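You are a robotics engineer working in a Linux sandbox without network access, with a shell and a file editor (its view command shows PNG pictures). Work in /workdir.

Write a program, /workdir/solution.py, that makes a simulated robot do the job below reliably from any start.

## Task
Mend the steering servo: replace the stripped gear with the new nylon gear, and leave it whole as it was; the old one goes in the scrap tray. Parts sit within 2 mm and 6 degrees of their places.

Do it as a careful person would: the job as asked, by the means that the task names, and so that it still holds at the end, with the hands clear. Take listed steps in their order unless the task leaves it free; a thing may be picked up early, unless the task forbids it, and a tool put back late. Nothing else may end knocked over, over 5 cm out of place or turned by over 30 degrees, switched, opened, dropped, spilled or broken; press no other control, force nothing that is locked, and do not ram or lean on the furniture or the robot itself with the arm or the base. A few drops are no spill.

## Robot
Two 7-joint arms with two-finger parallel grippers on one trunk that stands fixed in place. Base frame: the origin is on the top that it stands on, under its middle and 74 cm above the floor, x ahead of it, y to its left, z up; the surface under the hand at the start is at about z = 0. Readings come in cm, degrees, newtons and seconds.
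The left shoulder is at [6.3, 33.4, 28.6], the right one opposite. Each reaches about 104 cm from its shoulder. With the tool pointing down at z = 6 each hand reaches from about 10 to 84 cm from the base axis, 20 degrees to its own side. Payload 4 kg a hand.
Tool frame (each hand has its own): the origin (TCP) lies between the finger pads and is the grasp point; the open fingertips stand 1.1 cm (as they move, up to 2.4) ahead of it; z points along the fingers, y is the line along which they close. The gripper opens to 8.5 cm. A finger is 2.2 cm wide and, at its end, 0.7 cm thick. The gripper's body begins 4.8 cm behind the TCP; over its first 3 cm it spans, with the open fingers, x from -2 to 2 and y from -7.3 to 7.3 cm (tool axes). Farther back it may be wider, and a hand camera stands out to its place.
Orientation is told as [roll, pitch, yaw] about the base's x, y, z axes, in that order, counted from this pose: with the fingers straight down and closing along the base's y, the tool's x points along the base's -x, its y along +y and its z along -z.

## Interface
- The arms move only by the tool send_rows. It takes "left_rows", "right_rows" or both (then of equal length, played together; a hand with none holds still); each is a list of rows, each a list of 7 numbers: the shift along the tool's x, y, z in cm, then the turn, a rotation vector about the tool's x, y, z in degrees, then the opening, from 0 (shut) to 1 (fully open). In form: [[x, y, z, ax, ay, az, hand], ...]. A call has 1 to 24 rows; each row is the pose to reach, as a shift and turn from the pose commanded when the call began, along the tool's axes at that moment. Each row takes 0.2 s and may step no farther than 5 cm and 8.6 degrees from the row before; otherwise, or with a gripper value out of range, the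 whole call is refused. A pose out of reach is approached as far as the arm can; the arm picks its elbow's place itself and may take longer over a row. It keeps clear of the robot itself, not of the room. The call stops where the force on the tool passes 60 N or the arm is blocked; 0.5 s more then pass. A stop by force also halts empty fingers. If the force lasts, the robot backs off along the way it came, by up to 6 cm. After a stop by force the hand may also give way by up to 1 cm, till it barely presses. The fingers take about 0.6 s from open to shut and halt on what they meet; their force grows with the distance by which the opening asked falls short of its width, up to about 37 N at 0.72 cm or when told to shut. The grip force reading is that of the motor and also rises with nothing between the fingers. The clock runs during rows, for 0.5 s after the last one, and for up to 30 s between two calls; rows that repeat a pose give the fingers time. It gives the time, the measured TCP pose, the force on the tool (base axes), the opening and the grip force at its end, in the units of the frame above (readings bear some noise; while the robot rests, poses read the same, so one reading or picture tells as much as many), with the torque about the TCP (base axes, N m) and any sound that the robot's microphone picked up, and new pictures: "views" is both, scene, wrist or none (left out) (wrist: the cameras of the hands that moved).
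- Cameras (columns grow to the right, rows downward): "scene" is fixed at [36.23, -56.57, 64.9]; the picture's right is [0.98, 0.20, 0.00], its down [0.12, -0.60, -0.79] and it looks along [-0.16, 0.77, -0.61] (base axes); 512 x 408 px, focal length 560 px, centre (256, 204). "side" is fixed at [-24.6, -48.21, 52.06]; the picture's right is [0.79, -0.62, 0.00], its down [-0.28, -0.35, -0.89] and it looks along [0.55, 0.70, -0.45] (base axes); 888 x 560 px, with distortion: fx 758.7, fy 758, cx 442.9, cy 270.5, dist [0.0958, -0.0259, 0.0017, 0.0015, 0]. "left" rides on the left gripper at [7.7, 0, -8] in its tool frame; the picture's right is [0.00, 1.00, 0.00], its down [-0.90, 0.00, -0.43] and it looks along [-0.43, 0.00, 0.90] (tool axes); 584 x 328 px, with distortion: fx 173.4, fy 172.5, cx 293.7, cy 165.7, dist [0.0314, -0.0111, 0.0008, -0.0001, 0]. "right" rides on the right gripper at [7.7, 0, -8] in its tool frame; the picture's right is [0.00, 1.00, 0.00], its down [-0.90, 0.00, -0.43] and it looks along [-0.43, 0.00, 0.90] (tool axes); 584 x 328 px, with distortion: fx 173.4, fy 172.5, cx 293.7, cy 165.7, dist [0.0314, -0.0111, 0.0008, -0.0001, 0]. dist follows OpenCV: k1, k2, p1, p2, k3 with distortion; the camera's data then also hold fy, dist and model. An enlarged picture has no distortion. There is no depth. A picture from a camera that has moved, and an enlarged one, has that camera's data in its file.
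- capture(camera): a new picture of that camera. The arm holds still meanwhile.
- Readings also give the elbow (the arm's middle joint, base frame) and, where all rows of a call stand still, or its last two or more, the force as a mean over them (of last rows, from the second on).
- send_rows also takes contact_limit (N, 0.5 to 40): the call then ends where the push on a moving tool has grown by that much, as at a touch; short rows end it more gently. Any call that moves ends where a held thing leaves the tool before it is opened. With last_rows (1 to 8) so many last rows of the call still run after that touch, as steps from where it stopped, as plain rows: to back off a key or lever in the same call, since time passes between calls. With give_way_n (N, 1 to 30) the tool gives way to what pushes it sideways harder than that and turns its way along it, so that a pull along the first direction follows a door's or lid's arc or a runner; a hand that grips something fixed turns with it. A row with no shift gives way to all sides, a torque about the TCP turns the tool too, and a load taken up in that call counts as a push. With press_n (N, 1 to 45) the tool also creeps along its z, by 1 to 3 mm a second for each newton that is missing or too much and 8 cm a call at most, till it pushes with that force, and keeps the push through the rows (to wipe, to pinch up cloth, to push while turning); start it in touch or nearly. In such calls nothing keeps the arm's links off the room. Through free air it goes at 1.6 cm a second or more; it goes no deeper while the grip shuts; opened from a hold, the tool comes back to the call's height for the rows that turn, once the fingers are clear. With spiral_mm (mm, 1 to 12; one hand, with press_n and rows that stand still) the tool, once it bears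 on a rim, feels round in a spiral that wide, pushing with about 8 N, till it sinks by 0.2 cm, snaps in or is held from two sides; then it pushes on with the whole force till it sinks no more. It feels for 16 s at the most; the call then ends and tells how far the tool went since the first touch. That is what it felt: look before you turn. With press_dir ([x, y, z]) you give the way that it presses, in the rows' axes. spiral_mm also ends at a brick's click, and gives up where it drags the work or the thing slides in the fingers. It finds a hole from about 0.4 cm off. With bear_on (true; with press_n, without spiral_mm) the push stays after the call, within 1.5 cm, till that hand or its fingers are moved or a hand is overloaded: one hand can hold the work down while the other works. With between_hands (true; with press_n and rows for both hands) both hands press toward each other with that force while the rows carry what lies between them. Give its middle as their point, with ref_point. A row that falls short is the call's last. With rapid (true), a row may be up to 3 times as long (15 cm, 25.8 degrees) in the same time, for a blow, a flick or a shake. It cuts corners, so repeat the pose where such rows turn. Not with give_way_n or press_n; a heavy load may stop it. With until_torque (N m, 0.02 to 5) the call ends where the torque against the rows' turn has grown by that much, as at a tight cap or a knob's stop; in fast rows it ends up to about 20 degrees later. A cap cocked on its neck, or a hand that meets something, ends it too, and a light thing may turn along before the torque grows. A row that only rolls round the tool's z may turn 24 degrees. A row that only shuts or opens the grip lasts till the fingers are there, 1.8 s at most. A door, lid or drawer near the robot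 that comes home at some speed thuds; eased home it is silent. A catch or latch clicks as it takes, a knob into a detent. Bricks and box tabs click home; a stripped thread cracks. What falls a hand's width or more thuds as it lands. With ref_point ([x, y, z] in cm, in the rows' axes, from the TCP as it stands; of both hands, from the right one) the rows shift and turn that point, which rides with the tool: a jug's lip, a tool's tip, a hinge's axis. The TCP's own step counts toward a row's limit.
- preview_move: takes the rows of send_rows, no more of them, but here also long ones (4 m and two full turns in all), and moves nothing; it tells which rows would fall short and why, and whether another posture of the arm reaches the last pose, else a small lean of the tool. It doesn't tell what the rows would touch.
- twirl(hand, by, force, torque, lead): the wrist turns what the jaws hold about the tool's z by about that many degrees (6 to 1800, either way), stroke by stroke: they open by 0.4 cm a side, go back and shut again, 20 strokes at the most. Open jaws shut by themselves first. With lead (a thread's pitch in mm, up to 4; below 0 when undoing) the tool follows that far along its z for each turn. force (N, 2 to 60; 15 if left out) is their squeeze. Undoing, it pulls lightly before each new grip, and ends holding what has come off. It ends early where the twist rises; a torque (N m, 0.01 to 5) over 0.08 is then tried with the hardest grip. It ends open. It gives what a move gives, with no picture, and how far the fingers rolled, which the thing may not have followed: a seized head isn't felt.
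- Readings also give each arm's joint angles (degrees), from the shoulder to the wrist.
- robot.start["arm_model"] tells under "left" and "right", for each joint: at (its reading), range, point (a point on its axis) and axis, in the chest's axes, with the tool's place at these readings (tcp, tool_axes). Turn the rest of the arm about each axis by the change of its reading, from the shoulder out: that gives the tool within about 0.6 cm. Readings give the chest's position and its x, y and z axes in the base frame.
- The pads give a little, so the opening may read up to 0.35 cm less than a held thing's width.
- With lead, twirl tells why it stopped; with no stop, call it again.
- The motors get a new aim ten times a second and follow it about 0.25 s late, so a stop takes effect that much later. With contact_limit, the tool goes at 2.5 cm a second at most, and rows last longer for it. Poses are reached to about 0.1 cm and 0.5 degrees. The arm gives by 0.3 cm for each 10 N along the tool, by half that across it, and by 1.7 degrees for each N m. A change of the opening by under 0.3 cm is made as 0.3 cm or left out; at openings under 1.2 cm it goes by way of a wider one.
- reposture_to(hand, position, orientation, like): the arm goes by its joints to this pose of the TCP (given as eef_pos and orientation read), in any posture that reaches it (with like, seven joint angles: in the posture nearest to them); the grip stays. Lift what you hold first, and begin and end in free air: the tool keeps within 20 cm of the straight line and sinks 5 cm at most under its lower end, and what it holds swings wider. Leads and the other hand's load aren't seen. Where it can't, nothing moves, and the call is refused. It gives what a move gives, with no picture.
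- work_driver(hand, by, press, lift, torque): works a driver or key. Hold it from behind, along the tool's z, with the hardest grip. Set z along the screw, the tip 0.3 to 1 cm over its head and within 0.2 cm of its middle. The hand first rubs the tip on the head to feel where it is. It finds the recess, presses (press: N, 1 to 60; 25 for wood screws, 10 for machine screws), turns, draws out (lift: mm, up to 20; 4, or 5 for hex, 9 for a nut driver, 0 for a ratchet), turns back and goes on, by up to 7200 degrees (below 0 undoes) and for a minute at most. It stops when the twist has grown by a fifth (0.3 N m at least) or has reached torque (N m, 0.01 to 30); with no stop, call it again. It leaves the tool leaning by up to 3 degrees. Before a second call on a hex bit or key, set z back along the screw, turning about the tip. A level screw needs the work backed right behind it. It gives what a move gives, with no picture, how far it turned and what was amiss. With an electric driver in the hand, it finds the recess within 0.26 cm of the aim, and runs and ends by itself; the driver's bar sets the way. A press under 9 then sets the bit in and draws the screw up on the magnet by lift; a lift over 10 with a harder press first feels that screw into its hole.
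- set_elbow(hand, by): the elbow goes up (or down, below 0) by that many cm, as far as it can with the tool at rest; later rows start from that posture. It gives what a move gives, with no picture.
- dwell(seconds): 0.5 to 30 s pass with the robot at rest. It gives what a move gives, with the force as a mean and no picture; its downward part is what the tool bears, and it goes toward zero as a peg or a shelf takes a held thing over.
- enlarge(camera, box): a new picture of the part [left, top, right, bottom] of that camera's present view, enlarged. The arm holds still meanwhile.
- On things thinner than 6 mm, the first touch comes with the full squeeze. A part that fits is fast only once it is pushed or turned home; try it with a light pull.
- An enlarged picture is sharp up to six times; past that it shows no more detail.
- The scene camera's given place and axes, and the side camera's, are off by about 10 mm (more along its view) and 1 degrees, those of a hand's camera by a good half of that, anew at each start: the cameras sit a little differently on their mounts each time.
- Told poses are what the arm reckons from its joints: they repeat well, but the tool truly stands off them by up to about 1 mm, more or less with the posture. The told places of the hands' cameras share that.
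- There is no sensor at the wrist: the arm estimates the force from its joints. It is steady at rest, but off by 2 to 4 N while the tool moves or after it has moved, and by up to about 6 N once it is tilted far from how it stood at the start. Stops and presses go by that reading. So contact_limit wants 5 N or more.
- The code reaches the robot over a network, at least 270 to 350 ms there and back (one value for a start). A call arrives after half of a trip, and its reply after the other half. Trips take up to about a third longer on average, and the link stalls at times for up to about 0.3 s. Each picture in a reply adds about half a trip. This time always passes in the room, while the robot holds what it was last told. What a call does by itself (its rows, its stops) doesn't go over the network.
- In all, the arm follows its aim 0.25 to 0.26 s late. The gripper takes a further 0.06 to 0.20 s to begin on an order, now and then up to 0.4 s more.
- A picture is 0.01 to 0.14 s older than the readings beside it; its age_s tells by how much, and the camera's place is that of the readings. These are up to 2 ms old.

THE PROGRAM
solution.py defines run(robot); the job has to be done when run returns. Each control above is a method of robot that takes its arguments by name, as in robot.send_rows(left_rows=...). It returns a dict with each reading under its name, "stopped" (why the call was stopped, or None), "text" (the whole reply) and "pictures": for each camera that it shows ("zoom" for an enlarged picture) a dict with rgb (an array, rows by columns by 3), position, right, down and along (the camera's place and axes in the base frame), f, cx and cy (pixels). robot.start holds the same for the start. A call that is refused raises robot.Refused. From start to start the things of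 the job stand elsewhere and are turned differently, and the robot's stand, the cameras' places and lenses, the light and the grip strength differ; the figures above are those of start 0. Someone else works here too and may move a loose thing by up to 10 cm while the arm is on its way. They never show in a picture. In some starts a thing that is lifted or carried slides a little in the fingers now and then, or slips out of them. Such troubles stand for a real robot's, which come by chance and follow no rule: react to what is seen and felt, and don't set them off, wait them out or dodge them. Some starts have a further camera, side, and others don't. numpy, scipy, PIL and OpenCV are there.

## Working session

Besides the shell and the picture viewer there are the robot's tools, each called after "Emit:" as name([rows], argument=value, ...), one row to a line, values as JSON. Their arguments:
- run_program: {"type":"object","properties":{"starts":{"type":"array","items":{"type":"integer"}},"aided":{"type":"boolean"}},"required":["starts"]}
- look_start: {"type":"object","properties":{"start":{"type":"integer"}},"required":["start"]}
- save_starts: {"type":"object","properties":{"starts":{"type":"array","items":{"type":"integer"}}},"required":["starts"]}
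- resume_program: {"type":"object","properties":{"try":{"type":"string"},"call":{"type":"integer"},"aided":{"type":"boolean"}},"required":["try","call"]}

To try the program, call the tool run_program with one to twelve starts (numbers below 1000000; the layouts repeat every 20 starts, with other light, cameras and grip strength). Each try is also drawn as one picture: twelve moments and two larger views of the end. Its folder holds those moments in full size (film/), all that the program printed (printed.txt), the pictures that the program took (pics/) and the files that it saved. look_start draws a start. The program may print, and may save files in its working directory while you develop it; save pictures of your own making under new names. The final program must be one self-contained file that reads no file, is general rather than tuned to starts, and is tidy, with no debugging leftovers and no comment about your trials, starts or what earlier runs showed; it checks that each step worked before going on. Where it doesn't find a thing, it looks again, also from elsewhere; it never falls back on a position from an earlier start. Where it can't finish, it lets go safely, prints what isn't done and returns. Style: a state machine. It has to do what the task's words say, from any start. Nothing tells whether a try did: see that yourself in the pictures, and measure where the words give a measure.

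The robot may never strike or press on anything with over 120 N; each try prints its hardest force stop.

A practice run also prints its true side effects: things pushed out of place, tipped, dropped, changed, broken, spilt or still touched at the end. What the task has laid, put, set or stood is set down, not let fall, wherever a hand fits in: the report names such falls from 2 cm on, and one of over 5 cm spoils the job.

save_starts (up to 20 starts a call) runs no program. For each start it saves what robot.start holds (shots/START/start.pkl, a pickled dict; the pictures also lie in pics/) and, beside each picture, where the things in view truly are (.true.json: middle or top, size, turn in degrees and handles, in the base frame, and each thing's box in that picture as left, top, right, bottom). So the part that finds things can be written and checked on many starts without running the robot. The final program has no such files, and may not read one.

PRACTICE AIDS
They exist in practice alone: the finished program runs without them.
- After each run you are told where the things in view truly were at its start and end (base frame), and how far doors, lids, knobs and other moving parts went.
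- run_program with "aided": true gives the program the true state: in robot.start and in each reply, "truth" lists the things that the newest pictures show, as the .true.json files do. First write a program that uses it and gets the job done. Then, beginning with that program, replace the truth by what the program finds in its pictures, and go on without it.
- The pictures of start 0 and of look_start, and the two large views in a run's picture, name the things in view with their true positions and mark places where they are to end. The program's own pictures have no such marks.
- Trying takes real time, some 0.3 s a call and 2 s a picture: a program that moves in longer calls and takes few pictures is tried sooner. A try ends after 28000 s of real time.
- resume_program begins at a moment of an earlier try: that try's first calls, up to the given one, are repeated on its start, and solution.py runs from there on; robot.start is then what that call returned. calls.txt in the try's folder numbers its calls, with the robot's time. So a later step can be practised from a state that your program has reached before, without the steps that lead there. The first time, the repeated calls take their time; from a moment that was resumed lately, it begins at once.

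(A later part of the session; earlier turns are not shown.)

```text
      L065 n=1 share 0.71 [27.19 -4.29  1.1 ] yaw -136.5 tilt 0.0 (0.1s)
      L066 n=1 share 0.88 [27.32 -4.15  5.19] yaw -136.9 tilt 1.1 (0.1s)
         gear cover in servo: [-0.19 -0.01  4.08] yaw -0.3 tilt 0.0 
      L067 n=1 share 0.93 [25.96 -5.45  7.91] yaw -137.0 tilt 0.3 (0.2s)
         servo horn in servo: [1.7  0.   6.79] yaw -0.4 tilt 0.0 
 391.1 WITHDRAW right None -> None
 395.5 REPORT right None -> None
The servo is mended.

start 104: the program ran to its end; ended at 402 s after 280 calls; force stops 0; side effects: none; picture: runs/017_start104/film.png
truly, at the start (base frame, cm): steering servo middle [21.1, 9.0, 4.2], turned -152.0 degrees; nylon gear middle [11.9, -18.3, 1.9], turned 42.0 degrees; gear cover middle [21.3, 9.1, 6.5], turned -152.0 degrees; blue servo horn middle [19.6, 8.2, 8.5], turned -152.0 degrees; scrap tray top [24.1, -15.0, 1.5], turned -92.0 degrees; leaflet middle [47.7, 6.7, 13.3], turned -87.0 degrees; scrap tray middle [24.1, -15.0, 2.4], turned -92.0 degrees; repair board middle [20.2, 1.2, 1.4], turned -92.0 degrees
truly, at the end (base frame, cm): steering servo middle [21.2, 9.0, 4.2], turned -151.0 degrees; nylon gear middle [21.2, 8.9, 6.3], turned -2.0 degrees; gear cover middle [21.4, 9.0, 6.5], turned -151.0 degrees; blue servo horn middle [19.7, 8.2, 8.5], turned -151.0 degrees; stripped gear middle [24.3, -15.0, 2.3], turned 169.0 degrees; scrap tray top [24.1, -14.9, 1.5], turned -92.0 degrees; repair board middle [20.2, 1.2, 1.4], turned -92.0 degrees; leaflet middle [47.7, 6.7, 13.3], turned -87.0 degrees; scrap tray middle [24.1, -14.9, 2.4], turned -92.0 degrees; teal club t-shirt middle [23.1, 55.2, 4.3], its own corners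 (two of the hem, then the upper outer ends) [[22.5, 67.7, 0.9], [24.7, 53.2, 0.2], [12.6, 64.9, 0.3], [29.4, 63.4, 0.1]], the middle of its top edge [20.3, 42.2, 1.1], 13% lying open
ear cover -> servo
      L057 n=1 share 0.72 [21.08  8.85  1.1 ] yaw -150.9 tilt 0.0 (0.1s)
      L058 n=1 share 0.83 [21.25  8.93  5.2 ] yaw -151.2 tilt 1.8 (0.1s)
         gear cover in servo: [-0.21 -0.    4.08] yaw -0.4 tilt 0.0 
 353.3 PLAN right servo horn -> servo
      grasp [15.47 17.08  3.8 ] yaw -141.4 tilt 0.0 berth [19.6   8.03  7.89] yaw -150.8 tilt 0.0 goal [19.6   8.03 10.59] yaw -140.9 tilt 0.0 (0.7s)
 353.3 APPROACH right servo horn -> servo
      L059 n=1 share 0.90 [15.41 17.05  1.01] yaw -151.3 tilt 0.1 (0.1s)
      L060 n=1 share 0.92 [15.44 17.08  1.1 ] yaw -151.3 tilt 0.3 (0.1s)
 360.7 GRASP right servo horn -> servo
      send {'contact_limit': 6.0} at [15.45 17.06  3.76] err [ 0.01  0.   -0.04] F [ 0.7  0.5 -0.2] w 3.68 
 371.0 CARRY right servo horn -> servo
      L061 n=1 share 0.79 [21.08  8.89  1.1 ] yaw -151.0 tilt 0.0 (0.1s)
      L062 n=1 share 0.90 [19.62  7.99 11.33] yaw -151.0 tilt 0.3 (0.1s)
         servo horn in hand: [-0.06  0.03 -2.62] yaw -10.0 tilt 0.3 [-0.05  0.34  0.  ]
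 373.9 ALIGN right servo horn -> servo
      L063 n=1 share 0.89 [19.59  8.05  9.42] yaw -150.9 tilt 0.3 (0.1s)
         servo horn in hand: [-0.1   0.07 -2.6 ] yaw -9.9 tilt 0.5 [ 0.06  0.46 -0.  ]
 378.1 INSERT right servo horn -> servo
      send {'contact_limit': 6.0} at [19.54  8.09 10.51] err [0.05 0.02 0.65] F [ 0.  -1.2  0.9] w 2.52 ["stopped in row 17 (right hand): the force on the tool changed by as much as was asked; the commanded pose now lies on the row's line, as far along as the tool got"]
 382.2 RELEASE right servo horn -> servo
      L064 n=1 share 0.85 [21.11  8.88  1.1 ] yaw -151.2 tilt 0.0 (0.1s)
      L065 n=1 share 0.92 [19.61  8.09  7.91] yaw -151.1 tilt 0.5 (0.1s)
         servo horn in servo: [ 1.71 -0.02  6.79] yaw 0.2 tilt 0.0 
 386.6 INSPECT right None -> None
      L066 n=1 share 0.88 [ 24.31 -15.03   1.6 ] yaw 88.2 tilt 2.0 (0.1s)
      L067 n=1 share 0.66 [ 24.32 -15.05   1.53] yaw -176.8 tilt 0.5 (0.1s)
         stripped gear in scrap tray: [-0.02 -0.01 -0.08] yaw 95.0 tilt 1.6 
      L068 n=1 share 0.79 [21.08  8.88  1.1 ] yaw -151.4 tilt 0.0 (0.1s)
      L069 n=1 share 0.85 [21.21  8.99  5.15] yaw -151.3 tilt 2.3 (0.1s)
         gear cover in servo: [-0.2   0.01  4.08] yaw 0.2 tilt 0.0 
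      L070 n=1 share 0.92 [19.57  8.07  7.88] yaw -151.0 tilt 0.4 (0.1s)
         servo horn in servo: [ 1.72 -0.01  6.79] yaw 0.4 tilt 0.0 
 397.8 WITHDRAW right None -> None
 401.8 REPORT right None -> None
The servo is mended.

start 105: the program ran to its end; ended at 269 s after 180 calls; force stops 0; side effects: none; picture: runs/017_start105/film.png
truly, at the start (base frame, cm): steering servo middle [32.1, 7.8, 4.2], turned -143.0 degrees; nylon gear middle [24.7, 12.2, 1.9], turned -45.0 degrees; gear cover middle [32.3, 8.0, 6.5], turned -143.0 degrees; blue servo horn middle [30.8, 6.8, 8.5], turned -143.0 degrees; scrap tray top [22.9, -4.1, 1.5], turned -66.0 degrees; leaflet middle [45.9, -8.2, 13.3], turned -133.0 degrees; teal club t-shirt middle [62.4, 43.9, 4.3], its own corners (two of the hem, then the upper outer ends) [[70.8, 53.2, 0.9], [62.2, 41.3, 0.2], [61.9, 58.2, 0.3], [72.7, 45.3, 0.1]], the middle of its top edge [51.2, 36.7, 1.1], 13% lying open; scrap tray middle [22.9, -4.1, 2.4], turned -66.0 degrees; repair board middle [29.4, 9.3, 1.4], turned -137.0 degrees
truly, at the end (base frame, cm): steering servo middle [32.2, 7.8, 4.2], turned -142.0 degrees; brass gear middle [33.5, 8.8, 6.0], turned -142.0 degrees; nylon gear middle [32.2, 7.8, 6.3], turned -37.0 degrees; output gear middle [18.9, 4.3, 3.3], turned -127.0 degrees; gear cover middle [43.0, 18.5, 2.4], turned -143.0 degrees; blue servo horn middle [30.2, 18.8, 1.8], turned -143.0 degrees; stripped gear middle [22.9, -4.3, 2.3], turned -162.0 degrees; scrap tray top [22.9, -4.1, 1.5], turned -66.0 degrees; repair board middle [29.4, 9.3, 1.4], turned -137.0 degrees; leaflet middle [45.9, -8.2, 13.3], turned -133.0 degrees; scrap tray middle [22.9, -4.1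, 2.4], turned -66.0 degrees
115.3 tilt 2.2 (0.1s)
      L031 n=1 share 0.69 [22.95 -4.38 11.33] yaw -148.3 tilt 0.3 (0.2s)
         stripped gear in hand: [-0.39  0.06 -2.66] yaw 13.3 tilt 0.3 [ 0.28 -0.21  0.  ]
 217.4 ALIGN right stripped gear -> scrap tray
      L032 n=1 share 0.70 [22.83 -4.39  4.86] yaw -147.9 tilt 0.2 (0.2s)
         stripped gear in hand: [-0.39  0.03 -2.64] yaw 13.2 tilt 0.5 [ 0.33 -0.41  0.  ]
 223.0 LAY right stripped gear -> scrap tray
      send {'contact_limit': 6.0} at [22.44 -4.45  5.22] err [0.01 0.05 0.  ] F [ 1.4 -1.1  0.5] w 2.27 
      send {'contact_limit': 6.0} at [22.43 -4.47  4.14] err [0.   0.03 1.72] F [ 1.3 -0.4  0.9] w 2.27 ["stopped in row 12 (right hand): the force on the tool changed by as much as was asked; the commanded pose now lies on the row's line, as far along as the tool got"]
 228.9 RELEASE right stripped gear -> scrap tray
      L033 n=1 share 0.75 [22.81 -4.42  1.02] yaw 115.3 tilt 2.3 (0.1s)
      L034 n=1 share 0.69 [22.87 -4.4   1.52] yaw -147.9 tilt 0.3 (0.2s)
         stripped gear in scrap tray: [-0.02 -0.04  0.5 ] yaw 96.8 tilt 2.4 
 234.0 PLAN right nylon gear -> servo
      grasp [24.24 11.92  3.71] yaw -163.9 tilt 0.0 berth [32.07  7.66  5.5 ] yaw 21.9 tilt 0.0 goal [31.76  7.41  8.11] yaw -141.4 tilt 0.0 (1.0s)
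 234.0 APPROACH right nylon gear -> servo
      L035 n=1 share 0.86 [24.65 12.05  1.15] yaw -0.5 tilt 0.4 (0.2s)
      L036 n=1 share 0.87 [24.66 12.08  1.1 ] yaw -0.6 tilt 0.2 (0.2s)
 241.8 GRASP right nylon gear -> servo
      send {'contact_limit': 6.0} at [24.25 11.93  3.67] err [-0.02 -0.05 -0.04] F [1.2 0.1 0.6] w 3.35 
 253.2 CARRY right nylon gear -> servo
      L037 n=1 share 0.64 [32.09  7.65  1.1 ] yaw -141.4 tilt 0.0 (0.1s)
      L038 n=1 share 0.80 [32.2   7.71 11.73] yaw 6.0 tilt 3.1 (0.2s)
         nylon gear in hand: [-0.46  0.04 -2.29] yaw 147.4 tilt 3.3 [-0.28  3.24  0.  ]
 256.2 PLAN right nylon gear -> servo
PLAN: there is no way to move the nylon gear
 256.2 ABANDON right nylon gear -> None
 256.2 WITHDRAW right nylon gear -> None
      send {'contact_limit': 6.0} at [31.78  7.51  7.83] err [-0.02  0.08  7.83] F [-0.2  0.8  2.4] w 2.2 ["stopped in row 3 (right hand): the force on the tool changed by as much as was asked; the commanded pose now lies on the row's line, as far along as the tool got"]
 268.6 REPORT right nylon gear -> None
Not done: the nylon gear is not in the servo; the output gear is not in the servo; the gear cover is not in the servo; the servo horn is not in the servo

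start 106: the program ran to its end; ended at 412 s after 270 calls; force stops 0; side effects: none; picture: runs/017_start106/film.png
truly, at the start (base frame, cm): steering servo middle [35.4, 12.7, 4.2], turned 176.0 degrees; nylon gear middle [23.7, 8.1, 1.9], turned -51.0 degrees; gear cover middle [35.6, 12.7, 6.5], turned 176.0 degrees; blue servo horn middle [33.7, 12.8, 8.5], turned 176.0 degrees; scrap tray top [14.4, -2.4, 1.5], turned 70.0 degrees; leaflet middle [50.0, -7.8, 13.3], turned -129.0 degrees; repair board middle [31.7, 10.0, 1.4], turned -129.0 degrees; teal club t-shirt middle [69.5, 43.9, 4.3], its own corners (two of the hem, then the upper outer ends) [[77.9, 53.2, 0.9], [69.2, 41.3, 0.2], [69.0, 58.2, 0.3], [79.7, 45.3, 0.1]], the middle of its top edge [58.3, 36.7, 1.1], 13% lying open; scrap tray middle [14.4, -2.4, 2.4], turned 70.0 degrees
truly, at the end (base frame, cm): steering servo middle [35.4, 12.7, 4.2], turned 175.0 degrees; nylon gear middle [35.4, 12.7, 6.3], turned -95.0 degrees; gear cover middle [35.6, 12.7, 6.5], turned 175.0 degrees; blue servo horn middle [33.8, 12.9, 8.5], turned 175.0 degrees; stripped gear middle [14.6, -2.5, 2.3], turned 156.0 degrees; scrap tray top [14.4, -2.4, 1.5], turned 70.0 degrees; repair board middle [31.7, 10.1, 1.4], turned -129.0 degrees; leaflet middle [50.0, -7.8, 13.3], turned -129.0 degrees; scrap tray middle [14.4, -2.4, 2.4], turned 70.0 degrees
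31.7] w 3.47 ['heard: snap']
 354.9 RELEASE right gear cover -> servo
      send  at [35.7  12.83  8.92] err [ 0.17  0.07 -1.55] F [-0.4  2.1  0.4] w 4.55 
RELEASE: the right hand did not get where it was sent
 358.6 RECOVER right gear cover -> servo
 361.8 PLAN right servo horn -> servo
      grasp [33.38  3.18  3.8 ] yaw -173.4 tilt 0.0 berth [33.69 12.87  7.89] yaw 176.2 tilt 0.0 goal [33.69 12.87 10.59] yaw -173.5 tilt 0.0 (0.8s)
 361.8 APPROACH right servo horn -> servo
      L054 n=1 share 0.91 [33.39  3.23  1.07] yaw 176.2 tilt 0.6 (0.2s)
      L055 n=1 share 0.93 [33.43  3.21  1.17] yaw 176.4 tilt 0.5 (0.1s)
 368.7 GRASP right servo horn -> servo
      send {'contact_limit': 6.0} at [33.37  3.21  3.79] err [ 0.01 -0.01 -0.  ] F [1.2 1.1 1.2] w 3.68 
 379.4 CARRY right servo horn -> servo
      L056 n=1 share 0.80 [35.44 12.81  1.1 ] yaw 175.9 tilt 0.0 (0.1s)
      L057 n=1 share 0.88 [33.65 12.98 11.43] yaw 176.0 tilt 0.9 (0.1s)
         servo horn in hand: [-0.05 -0.05 -2.57] yaw -10.7 tilt 0.8 [-0.83 -0.01  0.  ]
 381.2 ALIGN right servo horn -> servo
      L058 n=1 share 0.86 [33.69 12.99  9.37] yaw 175.5 tilt 0.5 (0.1s)
         servo horn in hand: [-0.03 -0.09 -2.55] yaw -10.7 tilt 1.0 [-0.97 -0.01  0.  ]
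 385.9 INSERT right servo horn -> servo
      send {'contact_limit': 6.0} at [33.78 12.9  10.5 ] err [ 0.04 -0.    0.65] F [0.2 1.9 2.3] w 2.53 ["stopped in row 17 (right hand): the force on the tool changed by as much as was asked; the commanded pose now lies on the row's line, as far along as the tool got"]
 390.1 RELEASE right servo horn -> servo
      L059 n=1 share 0.76 [35.42 12.82  1.1 ] yaw 175.7 tilt 0.0 (0.1s)
      L060 n=1 share 0.93 [33.73 12.98  7.92] yaw 175.5 tilt 0.3 (0.1s)
         servo horn in servo: [ 1.72 -0.02  6.79] yaw -0.1 tilt 0.0 
 394.6 INSPECT right None -> None
      L061 n=1 share 0.88 [14.7  -2.18  1.79] yaw 70.0 tilt 1.4 (0.1s)
      L062 n=1 share 0.68 [14.6  -2.36  1.55] yaw 169.7 tilt 0.5 (0.1s)
         stripped gear in scrap tray: [-0.2   0.03 -0.23] yaw 99.7 tilt 1.0 
      L063 n=1 share 0.75 [35.43 12.81  1.1 ] yaw 175.6 tilt 0.0 (0.1s)
      L064 n=1 share 0.85 [35.62 12.86  5.23] yaw 175.4 tilt 1.5 (0.1s)
         gear cover in servo: [-0.19 -0.01  4.08] yaw -0.2 tilt 0.0 
      L065 n=1 share 0.93 [33.75 12.98  7.91] yaw 175.5 tilt 0.4 (0.1s)
         servo horn in servo: [ 1.7  -0.02  6.79] yaw -0.1 tilt 0.0 
 408.1 WITHDRAW right None -> None
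 412.2 REPORT right None -> None
The servo is mended.

start 107: the program ran to its end; ended at 415 s after 281 calls; force stops 0; side effects: none; picture: runs/017_start107/film.png
truly, at the start (base frame, cm): steering servo middle [32.2, 18.0, 4.2], turned -91.0 degrees; nylon gear middle [26.2, -12.3, 1.9], turned 162.0 degrees; gear cover middle [32.2, 18.2, 6.5], turned -91.0 degrees; blue servo horn middle [32.2, 16.3, 8.5], turned -91.0 degrees; scrap tray top [22.3, 4.3, 1.5], turned 66.0 degrees; leaflet middle [54.0, 6.2, 13.3], turned -86.0 degrees; teal club t-shirt middle [33.1, 55.2, 4.3], its own corners (two of the hem, then the upper outer ends) [[32.5, 67.7, 0.9], [34.7, 53.2, 0.2], [22.6, 64.9, 0.3], [39.4, 63.4, 0.1]], the middle of its top edge [30.3, 42.2, 1.1], 13% lying open; repair board middle [30.2, 6.7, 1.4], turned -88.0 degrees; scrap tray middle [22.3, 4.3, 2.4], turned 66.0 degrees
truly, at the end (base frame, cm): steering servo middle [32.2, 18.0, 4.2], turned -90.0 degrees; nylon gear middle [32.2, 18.0, 6.3], turned 149.0 degrees; gear cover middle [32.2, 18.2, 6.5], turned -90.0 degrees; blue servo horn middle [32.2, 16.3, 8.5], turned -91.0 degrees; stripped gear middle [22.2, 4.4, 2.3], turned -30.0 degrees; scrap tray top [22.3, 4.3, 1.5], turned 66.0 degrees; repair board middle [30.2, 6.7, 1.4], turned -88.0 degrees; scrap tray middle [22.3, 4.3, 2.4], turned 66.0 degrees; leaflet middle [54.0, 6.2, 13.3], turned -86.0 degrees; teal club t-shirt middle [33.1, 55.2, 4.3], its own corners (two of the hem, then the upper outer ends) [[32.5, 67.7, 0.9], [34.7, 53.2, 0.2], [22.6, 64.9, 0.3], [39.4, 63.4, 0.1]], the middle of its top edge [30.3, 42.2, 1.1], 13% lying open
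1.8 -6.1 27. ] w 3.48 ['heard: snap']
 355.8 RELEASE right gear cover -> servo
      send  at [31.88 18.06  8.89] err [-0.26 -0.04 -1.58] F [ 0.7 -0.3  0.4] w 4.6 
RELEASE: the right hand did not get where it was sent
 359.6 RECOVER right gear cover -> servo
 362.8 PLAN right servo horn -> servo
      grasp [22.71 25.59  3.8 ] yaw -80.7 tilt 0.0 berth [32.2  16.18  7.89] yaw -90.0 tilt 0.0 goal [32.2  16.18 10.59] yaw -100.0 tilt 0.0 (0.9s)
 362.8 APPROACH right servo horn -> servo
      L054 n=1 share 0.90 [22.76 25.52  0.98] yaw -70.7 tilt 0.3 (0.1s)
      L055 n=1 share 0.90 [22.72 25.57  1.09] yaw -70.6 tilt 0.6 (0.1s)
 371.2 GRASP right servo horn -> servo
      send {'contact_limit': 6.0} at [22.71 25.49  3.76] err [-0.01 -0.06 -0.02] F [0.7 1.3 1.7] w 3.69 
 382.0 CARRY right servo horn -> servo
      L056 n=1 share 0.68 [32.13 17.88  1.1 ] yaw -90.2 tilt 0.0 (0.1s)
      L057 n=1 share 0.92 [32.16 16.13 11.43] yaw -89.8 tilt 0.7 (0.1s)
         servo horn in hand: [-0.08  0.01 -2.6 ] yaw 10.4 tilt 0.8 [ 0.58  0.52 -0.  ]
 385.3 ALIGN right servo horn -> servo
      L058 n=1 share 0.90 [32.09 16.13  9.4 ] yaw -90.3 tilt 0.3 (0.1s)
         servo horn in hand: [-0.09 -0.02 -2.65] yaw 10.4 tilt 0.7 [ 0.53  0.42 -0.  ]
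 389.9 INSERT right servo horn -> servo
      send {'contact_limit': 6.0} at [32.17 16.14 10.52] err [0.01 0.03 0.57] F [-0.1 -0.9  1.5] w 2.52 ["stopped in row 17 (right hand): the force on the tool changed by as much as was asked; the commanded pose now lies on the row's line, as far along as the tool got"]
 394.1 RELEASE right servo horn -> servo
      L059 n=1 share 0.73 [32.17 17.89  1.1 ] yaw -90.0 tilt 0.0 (0.1s)
      L060 n=1 share 0.87 [32.19 16.18  7.89] yaw -90.2 tilt 0.6 (0.1s)
         servo horn in servo: [1.71 0.01 6.79] yaw -0.3 tilt 0.0 
 398.6 INSPECT right None -> None
      L061 n=1 share 0.81 [22.26  4.17  1.24] yaw 65.1 tilt 2.7 (0.1s)
      L062 n=1 share 0.66 [22.18  4.3   1.39] yaw -16.4 tilt 0.1 (0.2s)
         stripped gear in scrap tray: [-0.02  0.09 -0.14] yaw -81.3 tilt 2.7 
      L063 n=1 share 0.78 [32.19 17.86  1.1 ] yaw -89.9 tilt 0.0 (0.1s)
      L064 n=1 share 0.88 [32.21 18.05  5.21] yaw -90.2 tilt 1.4 (0.1s)
         gear cover in servo: [-0.19 -0.02  4.08] yaw -0.4 tilt 0.0 
      L065 n=1 share 0.93 [32.21 16.16  7.88] yaw -90.2 tilt 0.4 (0.1s)
         servo horn in servo: [1.7  0.01 6.79] yaw -0.4 tilt 0.0 
 410.3 WITHDRAW right None -> None
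 414.5 REPORT right None -> None
The servo is mended.

start 109: the program ran to its end; ended at 409 s after 275 calls; force stops 0; side effects: none; picture: runs/017_start109/film.png
truly, at the start (base frame, cm): steering servo middle [30.5, 13.5, 4.2], turned -126.0 degrees; nylon gear middle [20.1, -9.3, 1.9], turned 2.0 degrees; gear cover middle [30.6, 13.7, 6.5], turned -126.0 degrees; blue servo horn middle [29.5, 12.2, 8.5], turned -126.0 degrees; scrap tray top [13.6, 1.6, 1.1], turned 114.0 degrees; leaflet middle [53.6, 7.2, 13.3], turned -90.0 degrees; repair board middle [27.3, 6.5, 1.4], turned -100.0 degrees; teal club t-shirt middle [28.2, 60.2, 4.3], its own corners (two of the hem, then the upper outer ends) [[27.5, 72.7, 0.9], [29.8, 58.2, 0.2], [17.6, 69.9, 0.3], [34.4, 68.4, 0.1]], the middle of its top edge [25.3, 47.2, 1.1], 13% lying open; scrap tray middle [13.5, 1.6, 2.0], turned 114.0 degrees
truly, at the end (base frame, cm): steering servo middle [30.5, 13.5, 4.2], turned -126.0 degrees; nylon gear middle [30.5, 13.5, 6.3], turned 22.0 degrees; gear cover middle [30.6, 13.7, 6.5], turned -127.0 degrees; blue servo horn middle [29.5, 12.2, 8.5], turned -127.0 degrees; stripped gear middle [11.7, 3.2, 1.5], turned 170.0 degrees; scrap tray top [13.9, 3.1, 1.0], turned 84.0 degrees; repair board middle [27.4, 6.5, 1.4], turned -100.0 degrees; leaflet middle [53.6, 7.2, 13.3], turned -90.0 degrees; scrap tray middle [13.7, 3.1, 1.9], turned 84.0 degrees; teal club t-shirt middle [28.2, 60.2, 4.3], its own corners (two of the hem, then the upper outer ends) [[27.5, 72.7, 0.9], [29.8, 58.2, 0.2], [17.6, 69.9, 0.3], [34.4, 68.4, 0.1]], the middle of its top edge [25.3, 47.2, 1.1], 13% lying open
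ASE right gear cover -> servo
      L058 n=1 share 0.68 [30.49 13.47  1.1 ] yaw -126.9 tilt 0.0 (0.1s)
      L059 n=1 share 0.83 [30.6  13.63  5.23] yaw -126.8 tilt 1.5 (0.1s)
         gear cover in servo: [-0.2   0.    4.08] yaw 0.1 tilt 0.0 
 355.9 PLAN right servo horn -> servo
      grasp [22.63 19.64  3.8 ] yaw -116.5 tilt 0.0 berth [29.47 12.11  7.89] yaw -126.9 tilt 0.0 goal [29.47 12.11 10.59] yaw -116.9 tilt 0.0 (0.9s)
 355.9 APPROACH right servo horn -> servo
      L060 n=1 share 0.92 [22.61 19.65  1.05] yaw -126.4 tilt 0.8 (0.1s)
      L061 n=1 share 0.93 [22.63 19.68  1.13] yaw -126.5 tilt 0.8 (0.1s)
 364.5 GRASP right servo horn -> servo
      send {'contact_limit': 6.0} at [22.59 19.68  3.76] err [-0.    0.04 -0.03] F [-0.9  1.   2.1] w 3.69 
 375.3 CARRY right servo horn -> servo
      L062 n=1 share 0.61 [30.5  13.52  1.1 ] yaw -126.9 tilt 0.0 (0.1s)
      L063 n=1 share 0.90 [29.39 12.12 11.39] yaw -127.1 tilt 0.2 (0.1s)
         servo horn in hand: [-0.05 -0.02 -2.58] yaw -10.3 tilt 0.4 [ 0.15  0.33 -0.  ]
 378.4 ALIGN right servo horn -> servo
      L064 n=1 share 0.90 [29.49 12.14  9.39] yaw -126.5 tilt 0.1 (0.1s)
         servo horn in hand: [-0.05  0.02 -2.57] yaw -10.2 tilt 0.4 [ 0.17  0.38 -0.  ]
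 383.1 INSERT right servo horn -> servo
      send {'contact_limit': 6.0} at [29.49 12.16 10.55] err [0.03 0.03 0.7 ] F [-1.8  1.9  2.3] w 2.55 ["stopped in row 16 (right hand): the force on the tool changed by as much as was asked; the commanded pose now lies on the row's line, as far along as the tool got"]
 387.2 RELEASE right servo horn -> servo
      L065 n=1 share 0.80 [30.53 13.47  1.1 ] yaw -126.7 tilt 0.0 (0.1s)
      L066 n=1 share 0.90 [29.52 12.13  7.96] yaw -127.1 tilt 0.2 (0.1s)
         servo horn in servo: [1.72 0.   6.79] yaw -0.4 tilt 0.0 
 391.9 INSPECT right None -> None
      L067 n=1 share 0.77 [14.28  3.48  1.77] yaw 84.1 tilt 9.2 (0.1s)
      L068 n=1 share 0.86 [11.75  3.11  0.49] yaw 2.9 tilt 7.0 (0.2s)
         stripped gear in scrap tray: [-0.63  2.66 -0.88] yaw -81.3 tilt 2.3 
      L069 n=1 share 0.70 [30.48 13.47  1.1 ] yaw -126.8 tilt 0.0 (0.1s)
      L070 n=1 share 0.88 [30.57 13.63  5.23] yaw -126.9 tilt 1.5 (0.1s)
         gear cover in servo: [-0.19 -0.    4.08] yaw -0.0 tilt 0.0 
      L071 n=1 share 0.93 [29.5  12.13  7.94] yaw -127.0 tilt 0.7 (0.2s)
         servo horn in servo: [1.71 0.01 6.79] yaw -0.3 tilt 0.0 
 404.6 WITHDRAW right None -> None
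 409.1 REPORT right None -> None
The servo is mended.

start 110: the program ran to its end; ended at 422 s after 276 calls; force stops 0; side effects: none; picture: runs/017_start110/film.png
truly, at the start (base frame, cm): steering servo middle [40.3, 17.1, 4.2], turned -137.0 degrees; nylon gear middle [16.8, -2.7, 1.9], turned -78.0 degrees; gear cover middle [40.5, 17.2, 6.5], turned -137.0 degrees; blue servo horn middle [39.1, 15.9, 8.5], turned -137.0 degrees; scrap tray top [35.8, -0.1, 1.5], turned -34.0 degrees; leaflet middle [49.4, -10.7, 13.3], turned -134.0 degrees; scrap tray middle [35.8, -0.1, 2.4], turned -34.0 degrees; repair board middle [34.8, 7.8, 1.4], turned -134.0 degrees; teal club t-shirt middle [69.5, 43.9, 4.3], its own corners (two of the hem, then the upper outer ends) [[77.9, 53.2, 0.9], [69.2, 41.3, 0.2], [69.0, 58.2, 0.3], [79.7, 45.3, 0.1]], the middle of its top edge [58.3, 36.7, 1.1], 13% lying open
truly, at the end (base frame, cm): steering servo middle [40.3, 17.0, 4.2], turned -137.0 degrees; nylon gear middle [40.3, 17.0, 6.3], turned -107.0 degrees; gear cover middle [40.4, 17.2, 6.5], turned -137.0 degrees; blue servo horn middle [39.0, 15.9, 8.5], turned -137.0 degrees; stripped gear middle [35.8, 0.2, 2.3], turned -118.0 degrees; scrap tray top [35.8, 0.0, 1.5], turned -34.0 degrees; repair board middle [34.8, 7.8, 1.4], turned -134.0 degrees; scrap tray middle [35.8, 0.0, 2.4], turned -34.0 degrees; leaflet middle [49.4, -10.7, 13.3], turned -134.0 degrees
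 servo
      L054 n=1 share 0.90 [52.66 17.32  1.02] yaw -97.4 tilt 0.9 (0.1s)
      L055 n=1 share 0.92 [52.68 17.3   1.08] yaw -97.3 tilt 0.9 (0.1s)
 375.4 GRASP right servo horn -> servo
      send {'contact_limit': 6.0} at [52.66 17.36  3.71] err [-0.    0.05 -0.08] F [-1.1  0.   0.1] w 3.69 
 386.0 CARRY right servo horn -> servo
      L056 n=1 share 0.72 [40.39 17.06  1.1 ] yaw -137.5 tilt 0.0 (0.1s)
      L057 n=1 share 0.91 [39.06 15.97 11.04] yaw -131.0 tilt 0.5 (0.1s)
         servo horn in hand: [ 0.04 -0.02 -3.04] yaw 56.2 tilt 0.4 [ 0.23  0.33 -0.  ]
 388.4 PLAN right servo horn -> servo
      grasp [39.09 15.93 14.08] yaw 172.8 tilt 0.4 berth [39.14 15.91  7.89] yaw -137.5 tilt 0.0 goal [39.19 15.86 10.93] yaw 166.3 tilt 0.4 (0.0s)
 388.4 CARRY right servo horn -> servo
      L058 n=1 share 0.72 [40.35 17.07  1.1 ] yaw -137.4 tilt 0.0 (0.1s)
      L059 n=1 share 0.91 [39.06 15.96 11.06] yaw -137.5 tilt 0.2 (0.1s)
         servo horn in hand: [ 0.09 -0.04 -2.94] yaw 56.1 tilt 0.4 [ 0.16  0.35 -0.  ]
 392.6 ALIGN right servo horn -> servo
      L060 n=1 share 0.89 [39.13 15.98  9.31] yaw -137.5 tilt 0.4 (0.1s)
         servo horn in hand: [ 0.06 -0.07 -2.95] yaw 56.1 tilt 0.2 [ 0.1   0.22 -0.  ]
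 397.3 INSERT right servo horn -> servo
      send {'contact_limit': 6.0} at [39.16 15.82 10.83] err [ 0.   -0.    0.57] F [-0.7  0.5  1.1] w 2.51 ["stopped in row 18 (right hand): the force on the tool changed by as much as was asked; the commanded pose now lies on the row's line, as far along as the tool got"]
 401.7 RELEASE right servo horn -> servo
      L061 n=1 share 0.78 [40.37 17.05  1.1 ] yaw -137.5 tilt 0.0 (0.1s)
      L062 n=1 share 0.92 [39.12 15.89  7.92] yaw -137.5 tilt 0.8 (0.1s)
         servo horn in servo: [ 1.71 -0.02  6.79] yaw -0.1 tilt 0.0 
 406.3 INSPECT right None -> None
      L063 n=1 share 0.78 [35.89  0.02  1.29] yaw 145.4 tilt 2.1 (0.1s)
      L064 n=1 share 0.65 [35.89  0.22  1.48] yaw -104.8 tilt 0.4 (0.2s)
         stripped gear in scrap tray: [ 0.11 -0.17  0.17] yaw 109.8 tilt 2.0 
      L065 n=1 share 0.73 [40.35 17.07  1.1 ] yaw -137.5 tilt 0.0 (0.1s)
      L066 n=1 share 0.86 [40.47 17.17  5.16] yaw -137.5 tilt 1.3 (0.1s)
         gear cover in servo: [-0.17 -0.    4.08] yaw -0.1 tilt 0.0 
      L067 n=1 share 0.92 [39.08 15.9   7.89] yaw -137.5 tilt 0.4 (0.1s)
         servo horn in servo: [ 1.72 -0.    6.79] yaw -0.1 tilt 0.0 
 417.1 WITHDRAW right None -> None
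 421.4 REPORT right None -> None
The servo is mended.

start 111: the program ran to its end; ended at 430 s after 280 calls; force stops 0; side effects: none; picture: runs/017_start111/film.png
truly, at the start (base frame, cm): steering servo middle [35.3, 10.5, 4.2], turned -126.0 degrees; nylon gear middle [44.6, 8.3, 1.9], turned -176.0 degrees; gear cover middle [35.4, 10.7, 6.5], turned -126.0 degrees; blue servo horn middle [34.3, 9.1, 8.5], turned -126.0 degrees; scrap tray top [27.2, -5.1, 1.5], turned 39.0 degrees; leaflet middle [49.6, -11.3, 13.3], turned -136.0 degrees; scrap tray middle [27.2, -5.1, 2.4], turned 39.0 degrees; repair board middle [33.9, 9.1, 1.4], turned -128.0 degrees; teal club t-shirt middle [69.5, 43.9, 4.3], its own corners (two of the hem, then the upper outer ends) [[77.9, 53.2, 0.9], [69.2, 41.3, 0.2], [69.0, 58.2, 0.3], [79.7, 45.3, 0.1]], the middle of its top edge [58.3, 36.7, 1.1], 13% lying open
truly, at the end (base frame, cm): steering servo middle [35.2, 10.6, 4.2], turned -126.0 degrees; nylon gear middle [35.2, 10.5, 6.3], turned 113.0 degrees; gear cover middle [35.3, 10.7, 6.5], turned -126.0 degrees; blue servo horn middle [34.2, 9.2, 8.5], turned -128.0 degrees; stripped gear middle [27.1, -4.8, 2.3], turned -47.0 degrees; scrap tray top [27.2, -5.0, 1.5], turned 39.0 degrees; repair board middle [33.9, 9.1, 1.4], turned -128.0 degrees; scrap tray middle [27.2, -5.0, 2.4], turned 39.0 degrees; leaflet middle [49.6, -11.3, 13.3], turned -136.0 degrees
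    gear cover in servo: [-0.2  -0.02  4.08] yaw 0.3 tilt 0.0 
 360.1 PLAN right servo horn -> servo
      grasp [46.97 15.72  3.8 ] yaw -126.3 tilt 0.0 berth [34.09  9.24  7.89] yaw -126.5 tilt 0.0 goal [34.09  9.24 10.59] yaw 173.6 tilt 0.0 (0.8s)
 360.1 APPROACH right servo horn -> servo
      L058 n=1 share 0.88 [46.95 15.7   1.  ] yaw -66.2 tilt 0.3 (0.1s)
      L059 n=1 share 0.92 [46.97 15.73  1.08] yaw -66.3 tilt 0.6 (0.1s)
 369.4 GRASP right servo horn -> servo
      send {'contact_limit': 6.0} at [46.94 15.76  3.77] err [-0.03  0.01 -0.03] F [0.2 0.2 3. ] w 3.67 
 380.0 CARRY right servo horn -> servo
      L060 n=1 share 0.56 [35.12 10.63  1.1 ] yaw -126.2 tilt 0.0 (0.1s)
      L061 n=1 share 0.87 [33.84  9.38 11.34] yaw -127.1 tilt 0.6 (0.1s)
         servo horn in hand: [ 0.15 -0.1  -2.63] yaw 59.2 tilt 0.7 [-0.7  -0.13  0.  ]
 383.8 ALIGN right servo horn -> servo
      L062 n=1 share 0.87 [34.13  9.28  9.37] yaw -126.5 tilt 0.3 (0.1s)
         servo horn in hand: [ 0.15 -0.09 -2.68] yaw 59.3 tilt 0.7 [-0.67 -0.11  0.  ]
 388.3 INSERT right servo horn -> servo
      send {'contact_limit': 6.0} at [34.28  9.26 11.34] err [0.03 0.07 1.4 ] F [-2.3 -0.7  0.6] w 2.55 ["stopped in row 10 (right hand): the force on the tool changed by as much as was asked; the commanded pose now lies on the row's line, as far along as the tool got"]
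      send {'press_n': 8, 'spiral_mm': 2} at [34.31  9.28 10.44] err [ 0.06  0.09 -0.9 ] F [-5.2 -3.1 10.8] w 2.55 ['the right tool went since the first touch: [0.02, 0.06, -0.05]']
 408.9 RELEASE right servo horn -> servo
      L063 n=1 share 0.65 [35.14 10.66  1.1 ] yaw -126.3 tilt 0.0 (0.1s)
      L064 n=1 share 0.92 [34.14  9.29  7.91] yaw -127.5 tilt 0.6 (0.2s)
         servo horn in servo: [ 1.7  -0.01  6.79] yaw -1.3 tilt 0.0 
 415.0 INSPECT right None -> None
      L065 n=1 share 0.89 [27.6  -5.06  2.  ] yaw 39.6 tilt 1.4 (0.1s)
      L066 n=1 share 0.60 [27.14 -4.81  1.74] yaw -32.8 tilt 1.2 (0.2s)
         stripped gear in scrap tray: [-0.19  0.49 -0.26] yaw -72.3 tilt 0.3 
      L067 n=1 share 0.65 [35.14 10.66  1.1 ] yaw -126.2 tilt 0.0 (0.1s)
      L068 n=1 share 0.73 [35.27 10.79  5.29] yaw -126.2 tilt 0.5 (0.1s)
         gear cover in servo: [-0.15 -0.    4.08] yaw 0.0 tilt 0.0 
      L069 n=1 share 0.91 [34.11  9.29  7.89] yaw -127.5 tilt 0.4 (0.2s)
         servo horn in servo: [ 1.71 -0.02  6.79] yaw -1.4 tilt 0.0 
 425.1 WITHDRAW right None -> None
 429.5 REPORT right None -> None
The servo is mended.

start 113: the program ran to its end; ended at 468 s after 309 calls; force stops 0; side effects: sv scrap was pushed out of place; picture: runs/017_start113/film.png
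truly, at the start (base frame, cm): steering servo middle [26.7, 8.4, 4.2], turned -85.0 degrees; nylon gear middle [15.6, -5.9, 0.8], turned -14.0 degrees; gear cover middle [26.6, 8.6, 6.5], turned -85.0 degrees; blue servo horn middle [26.8, 6.8, 8.5], turned -85.0 degrees; scrap tray top [17.1, -15.9, 1.2], turned -117.0 degrees; leaflet middle [51.8, -2.0, 13.3], turned -89.0 degrees; repair board middle [25.7, -1.9, 1.4], turned -80.0 degrees; scrap tray middle [17.0, -16.0, 2.1], turned -117.0 degrees; teal club t-shirt middle [28.1, 50.2, 4.3], its own corners (two of the hem, then the upper outer ends) [[27.5, 62.7, 0.9], [29.7, 48.2, 0.2], [17.6, 59.9, 0.3], [34.4, 58.4, 0.1]], the middle of its top edge [25.3, 37.2, 1.1], 13% lying open
truly, at the end (base frame, cm): steering servo middle [26.6, 8.5, 4.2], turned -85.0 degrees; nylon gear middle [26.6, 8.4, 6.3], turned 65.0 degrees; gear cover middle [26.6, 8.7, 6.5], turned -85.0 degrees; blue servo horn middle [26.7, 6.8, 8.5], turned -176.0 degrees; stripped gear middle [14.9, -17.8, 1.7], turned -159.0 degrees; scrap tray top [15.5, -17.6, 1.0], turned -82.0 degrees; repair board middle [25.7, -1.9, 1.4], turned -80.0 degrees; leaflet middle [51.8, -2.0, 13.3], turned -89.0 degrees; scrap tray middle [15.3, -17.6, 1.9], turned -82.0 degrees; teal club t-shirt middle [28.1, 50.2, 4.3], its own corners (two of the hem, then the upper outer ends) [[27.5, 62.7, 0.9], [29.7, 48.2, 0.2], [17.6, 59.9, 0.3], [34.4, 58.4, 0.1]], the middle of its top edge [25.3, 37.2, 1.1], 13% lying open
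 close on the servo horn
 391.5 RECOVER right servo horn -> servo
 397.7 SEARCH right servo horn -> servo
      L062 n=17 share 0.07 [15.03 10.95  1.55] yaw -172.9 tilt 49.6 (0.2s)
      L063 n=17 share 0.90 [20.89  1.41  0.92] yaw 24.7 tilt 1.1 (0.2s)
 410.5 PLAN right servo horn -> servo
      grasp [20.89  1.44  3.8 ] yaw -125.4 tilt 0.0 berth [26.75  6.76  7.89] yaw -85.6 tilt 0.0 goal [26.75  6.76 10.59] yaw 124.3 tilt 0.0 (1.0s)
 410.5 APPROACH right servo horn -> servo
      L064 n=1 share 0.93 [20.84  1.38  1.01] yaw 24.6 tilt 0.5 (0.1s)
      L065 n=1 share 0.92 [20.86  1.43  1.08] yaw 24.7 tilt 0.9 (0.2s)
 420.3 GRASP right servo horn -> servo
      send {'contact_limit': 6.0} at [20.85  1.41  3.8 ] err [ 0.02 -0.   -0.01] F [-0.6 -0.5  0.2] w 3.67 
 431.1 CARRY right servo horn -> servo
      L066 n=1 share 0.75 [26.67  8.46  1.1 ] yaw -86.0 tilt 0.0 (0.1s)
      L067 n=1 share 0.88 [26.83  6.88 11.34] yaw -86.0 tilt 0.3 (0.1s)
         servo horn in hand: [ 0.   -0.09 -2.59] yaw 149.9 tilt 0.2 [ 0.06  0.23 -0.  ]
 436.3 ALIGN right servo horn -> servo
      L068 n=1 share 0.90 [26.77  6.75  9.38] yaw -86.0 tilt 0.2 (0.1s)
         servo horn in hand: [-0.03 -0.1  -2.64] yaw 149.9 tilt 0.3 [-0.07  0.3   0.  ]
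 440.9 INSERT right servo horn -> servo
      send {'contact_limit': 6.0} at [26.76  6.73 10.57] err [0.05 0.01 0.63] F [-2.1  0.5 -0.8] w 2.55 ["stopped in row 17 (right hand): the force on the tool changed by as much as was asked; the commanded pose now lies on the row's line, as far along as the tool got"]
 445.1 RELEASE right servo horn -> servo
      L069 n=1 share 0.79 [26.67  8.49  1.1 ] yaw -86.0 tilt 0.0 (0.1s)
      L070 n=1 share 0.92 [26.83  6.79  7.95] yaw -86.1 tilt 0.3 (0.1s)
         servo horn in servo: [1.67 0.02 6.79] yaw -0.2 tilt 0.0 
 449.6 INSPECT right None -> None
      L071 n=1 share 0.61 [ 15.42 -17.51   0.51] yaw 96.4 tilt 7.6 (0.1s)
      L072 n=1 share 0.69 [ 15.07 -17.8    0.99] yaw 3.9 tilt 9.5 (0.1s)
         stripped gear in scrap tray: [-0.23  0.32  0.53] yaw -92.3 tilt 3.0 
      L073 n=1 share 0.84 [26.64  8.46  1.1 ] yaw -85.9 tilt 0.0 (0.1s)
      L074 n=1 share 0.88 [26.62  8.65  5.2 ] yaw -85.9 tilt 0.4 (0.1s)
         gear cover in servo: [-0.2  -0.    4.08] yaw 0.0 tilt 0.0 
      L075 n=1 share 0.91 [26.8   6.75  7.96] yaw -86.1 tilt 0.7 (0.2s)
         servo horn in servo: [1.68 0.02 6.79] yaw -0.2 tilt 0.0 
 463.0 WITHDRAW right None -> None
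 467.4 REPORT right None -> None
The servo is mended.

start 117: the program ran to its end; ended at 405 s after 274 calls; force stops 0; side effects: none; picture: runs/017_start117/film.png
truly, at the start (base frame, cm): steering servo middle [33.5, 8.5, 4.2], turned -87.0 degrees; nylon gear middle [19.5, -17.7, 1.9], turned -100.0 degrees; gear cover middle [33.5, 8.7, 6.5], turned -87.0 degrees; blue servo horn middle [33.6, 6.8, 8.5], turned -87.0 degrees; scrap tray top [17.6, -9.4, 1.3], turned 178.0 degrees; leaflet middle [53.0, -1.1, 13.3], turned -91.0 degrees; repair board middle [29.1, 1.4, 1.4], turned -95.0 degrees; teal club t-shirt middle [28.1, 50.2, 4.3], its own corners (two of the hem, then the upper outer ends) [[27.5, 62.7, 0.9], [29.7, 48.2, 0.2], [17.6, 59.9, 0.3], [34.4, 58.4, 0.1]], the middle of its top edge [25.3, 37.2, 1.1], 13% lying open
truly, at the end (base frame, cm): steering servo middle [33.4, 8.4, 4.2], turned -87.0 degrees; nylon gear middle [33.4, 8.4, 6.3], turned -38.0 degrees; gear cover middle [33.4, 8.6, 6.5], turned -87.0 degrees; blue servo horn middle [33.5, 6.8, 8.5], turned -88.0 degrees; stripped gear middle [14.3, -9.0, 1.7], turned -92.0 degrees; scrap tray top [15.0, -9.0, 1.0], turned 175.0 degrees; repair board middle [29.1, 1.5, 1.4], turned -95.0 degrees; leaflet middle [53.0, -1.1, 13.3], turned -91.0 degrees; scrap tray middle [14.9, -9.0, 1.9], turned 175.0 degrees; teal club t-shirt middle [28.1, 50.2, 4.3], its own corners (two of the hem, then the upper outer ends) [[27.5, 62.7, 0.9], [29.7, 48.2, 0.2], [17.6, 59.9, 0.3], [34.4, 58.4, 0.1]], the middle of its top edge [25.3, 37.2, 1.1], 13% lying open
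 349.2 RELEASE right gear cover -> servo
      L057 n=1 share 0.65 [33.39  8.5   1.1 ] yaw -87.5 tilt 0.0 (0.1s)
      L058 n=1 share 0.80 [33.35  8.66  5.14] yaw -87.4 tilt 1.2 (0.1s)
         gear cover in servo: [-0.19 -0.02  4.08] yaw 0.2 tilt 0.0 
 356.3 PLAN right servo horn -> servo
      grasp [23.75  7.23  3.8 ] yaw -77.9 tilt 0.0 berth [33.46  6.8   7.89] yaw -87.4 tilt 0.0 goal [33.46  6.8  10.59] yaw -97.5 tilt 0.0 (0.9s)
 356.3 APPROACH right servo horn -> servo
      L059 n=1 share 0.90 [23.83  7.26  0.99] yaw -67.5 tilt 1.0 (0.1s)
      L060 n=1 share 0.93 [23.82  7.23  1.08] yaw -67.7 tilt 0.4 (0.2s)
 364.1 GRASP right servo horn -> servo
      send {'contact_limit': 6.0} at [23.76  7.23  3.8 ] err [-0.05 -0.    0.01] F [-0.1 -0.1  0.1] w 3.67 
 374.3 CARRY right servo horn -> servo
      L061 n=1 share 0.48 [33.47  8.5   1.1 ] yaw -87.5 tilt 0.0 (0.1s)
      L062 n=1 share 0.89 [33.35  6.69 11.36] yaw -87.1 tilt 1.2 (0.1s)
         servo horn in hand: [ 0.02 -0.12 -2.65] yaw 10.3 tilt 1.1 [-0.9   0.64  0.  ]
 376.1 ALIGN right servo horn -> servo
      L063 n=1 share 0.90 [33.56  6.8   9.35] yaw -87.1 tilt 0.3 (0.1s)
         servo horn in hand: [ 0.04 -0.06 -2.7 ] yaw 10.4 tilt 1.0 [-0.76  0.6   0.  ]
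 380.6 INSERT right servo horn -> servo
      send {'contact_limit': 6.0} at [33.54  6.88 10.54] err [-0.02  0.01  0.53] F [ 1.3 -0.9  2.4] w 2.52 ["stopped in row 17 (right hand): the force on the tool changed by as much as was asked; the commanded pose now lies on the row's line, as far along as the tool got"]
 384.7 RELEASE right servo horn -> servo
      L064 n=1 share 0.55 [33.45  8.51  1.1 ] yaw -87.5 tilt 0.0 (0.1s)
      L065 n=1 share 0.92 [33.51  6.79  7.87] yaw -87.6 tilt 0.1 (0.2s)
         servo horn in servo: [ 1.71 -0.    6.79] yaw -0.1 tilt 0.0 
 389.1 INSPECT right None -> None
      L066 n=1 share 0.81 [15.13 -8.79  1.03] yaw -4.9 tilt 8.9 (0.1s)
      L067 n=1 share 0.65 [14.37 -8.82  1.02] yaw 12.0 tilt 8.3 (0.1s)
         stripped gear in scrap tray: [-0.75 -0.1   0.1 ] yaw 16.7 tilt 2.7 
      L068 n=1 share 0.71 [33.41  8.5   1.1 ] yaw -87.1 tilt 0.0 (0.1s)
      L069 n=1 share 0.89 [33.41  8.71  5.24] yaw -87.5 tilt 0.8 (0.1s)
         gear cover in servo: [-0.19 -0.02  4.08] yaw -0.4 tilt 0.0 
      L070 n=1 share 0.93 [33.5   6.78  7.85] yaw -87.6 tilt 0.1 (0.1s)
         servo horn in servo: [1.7  0.01 6.79] yaw -0.5 tilt 0.0 
 400.3 WITHDRAW right None -> None
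 404.4 REPORT right None -> None
The servo is mended.
```

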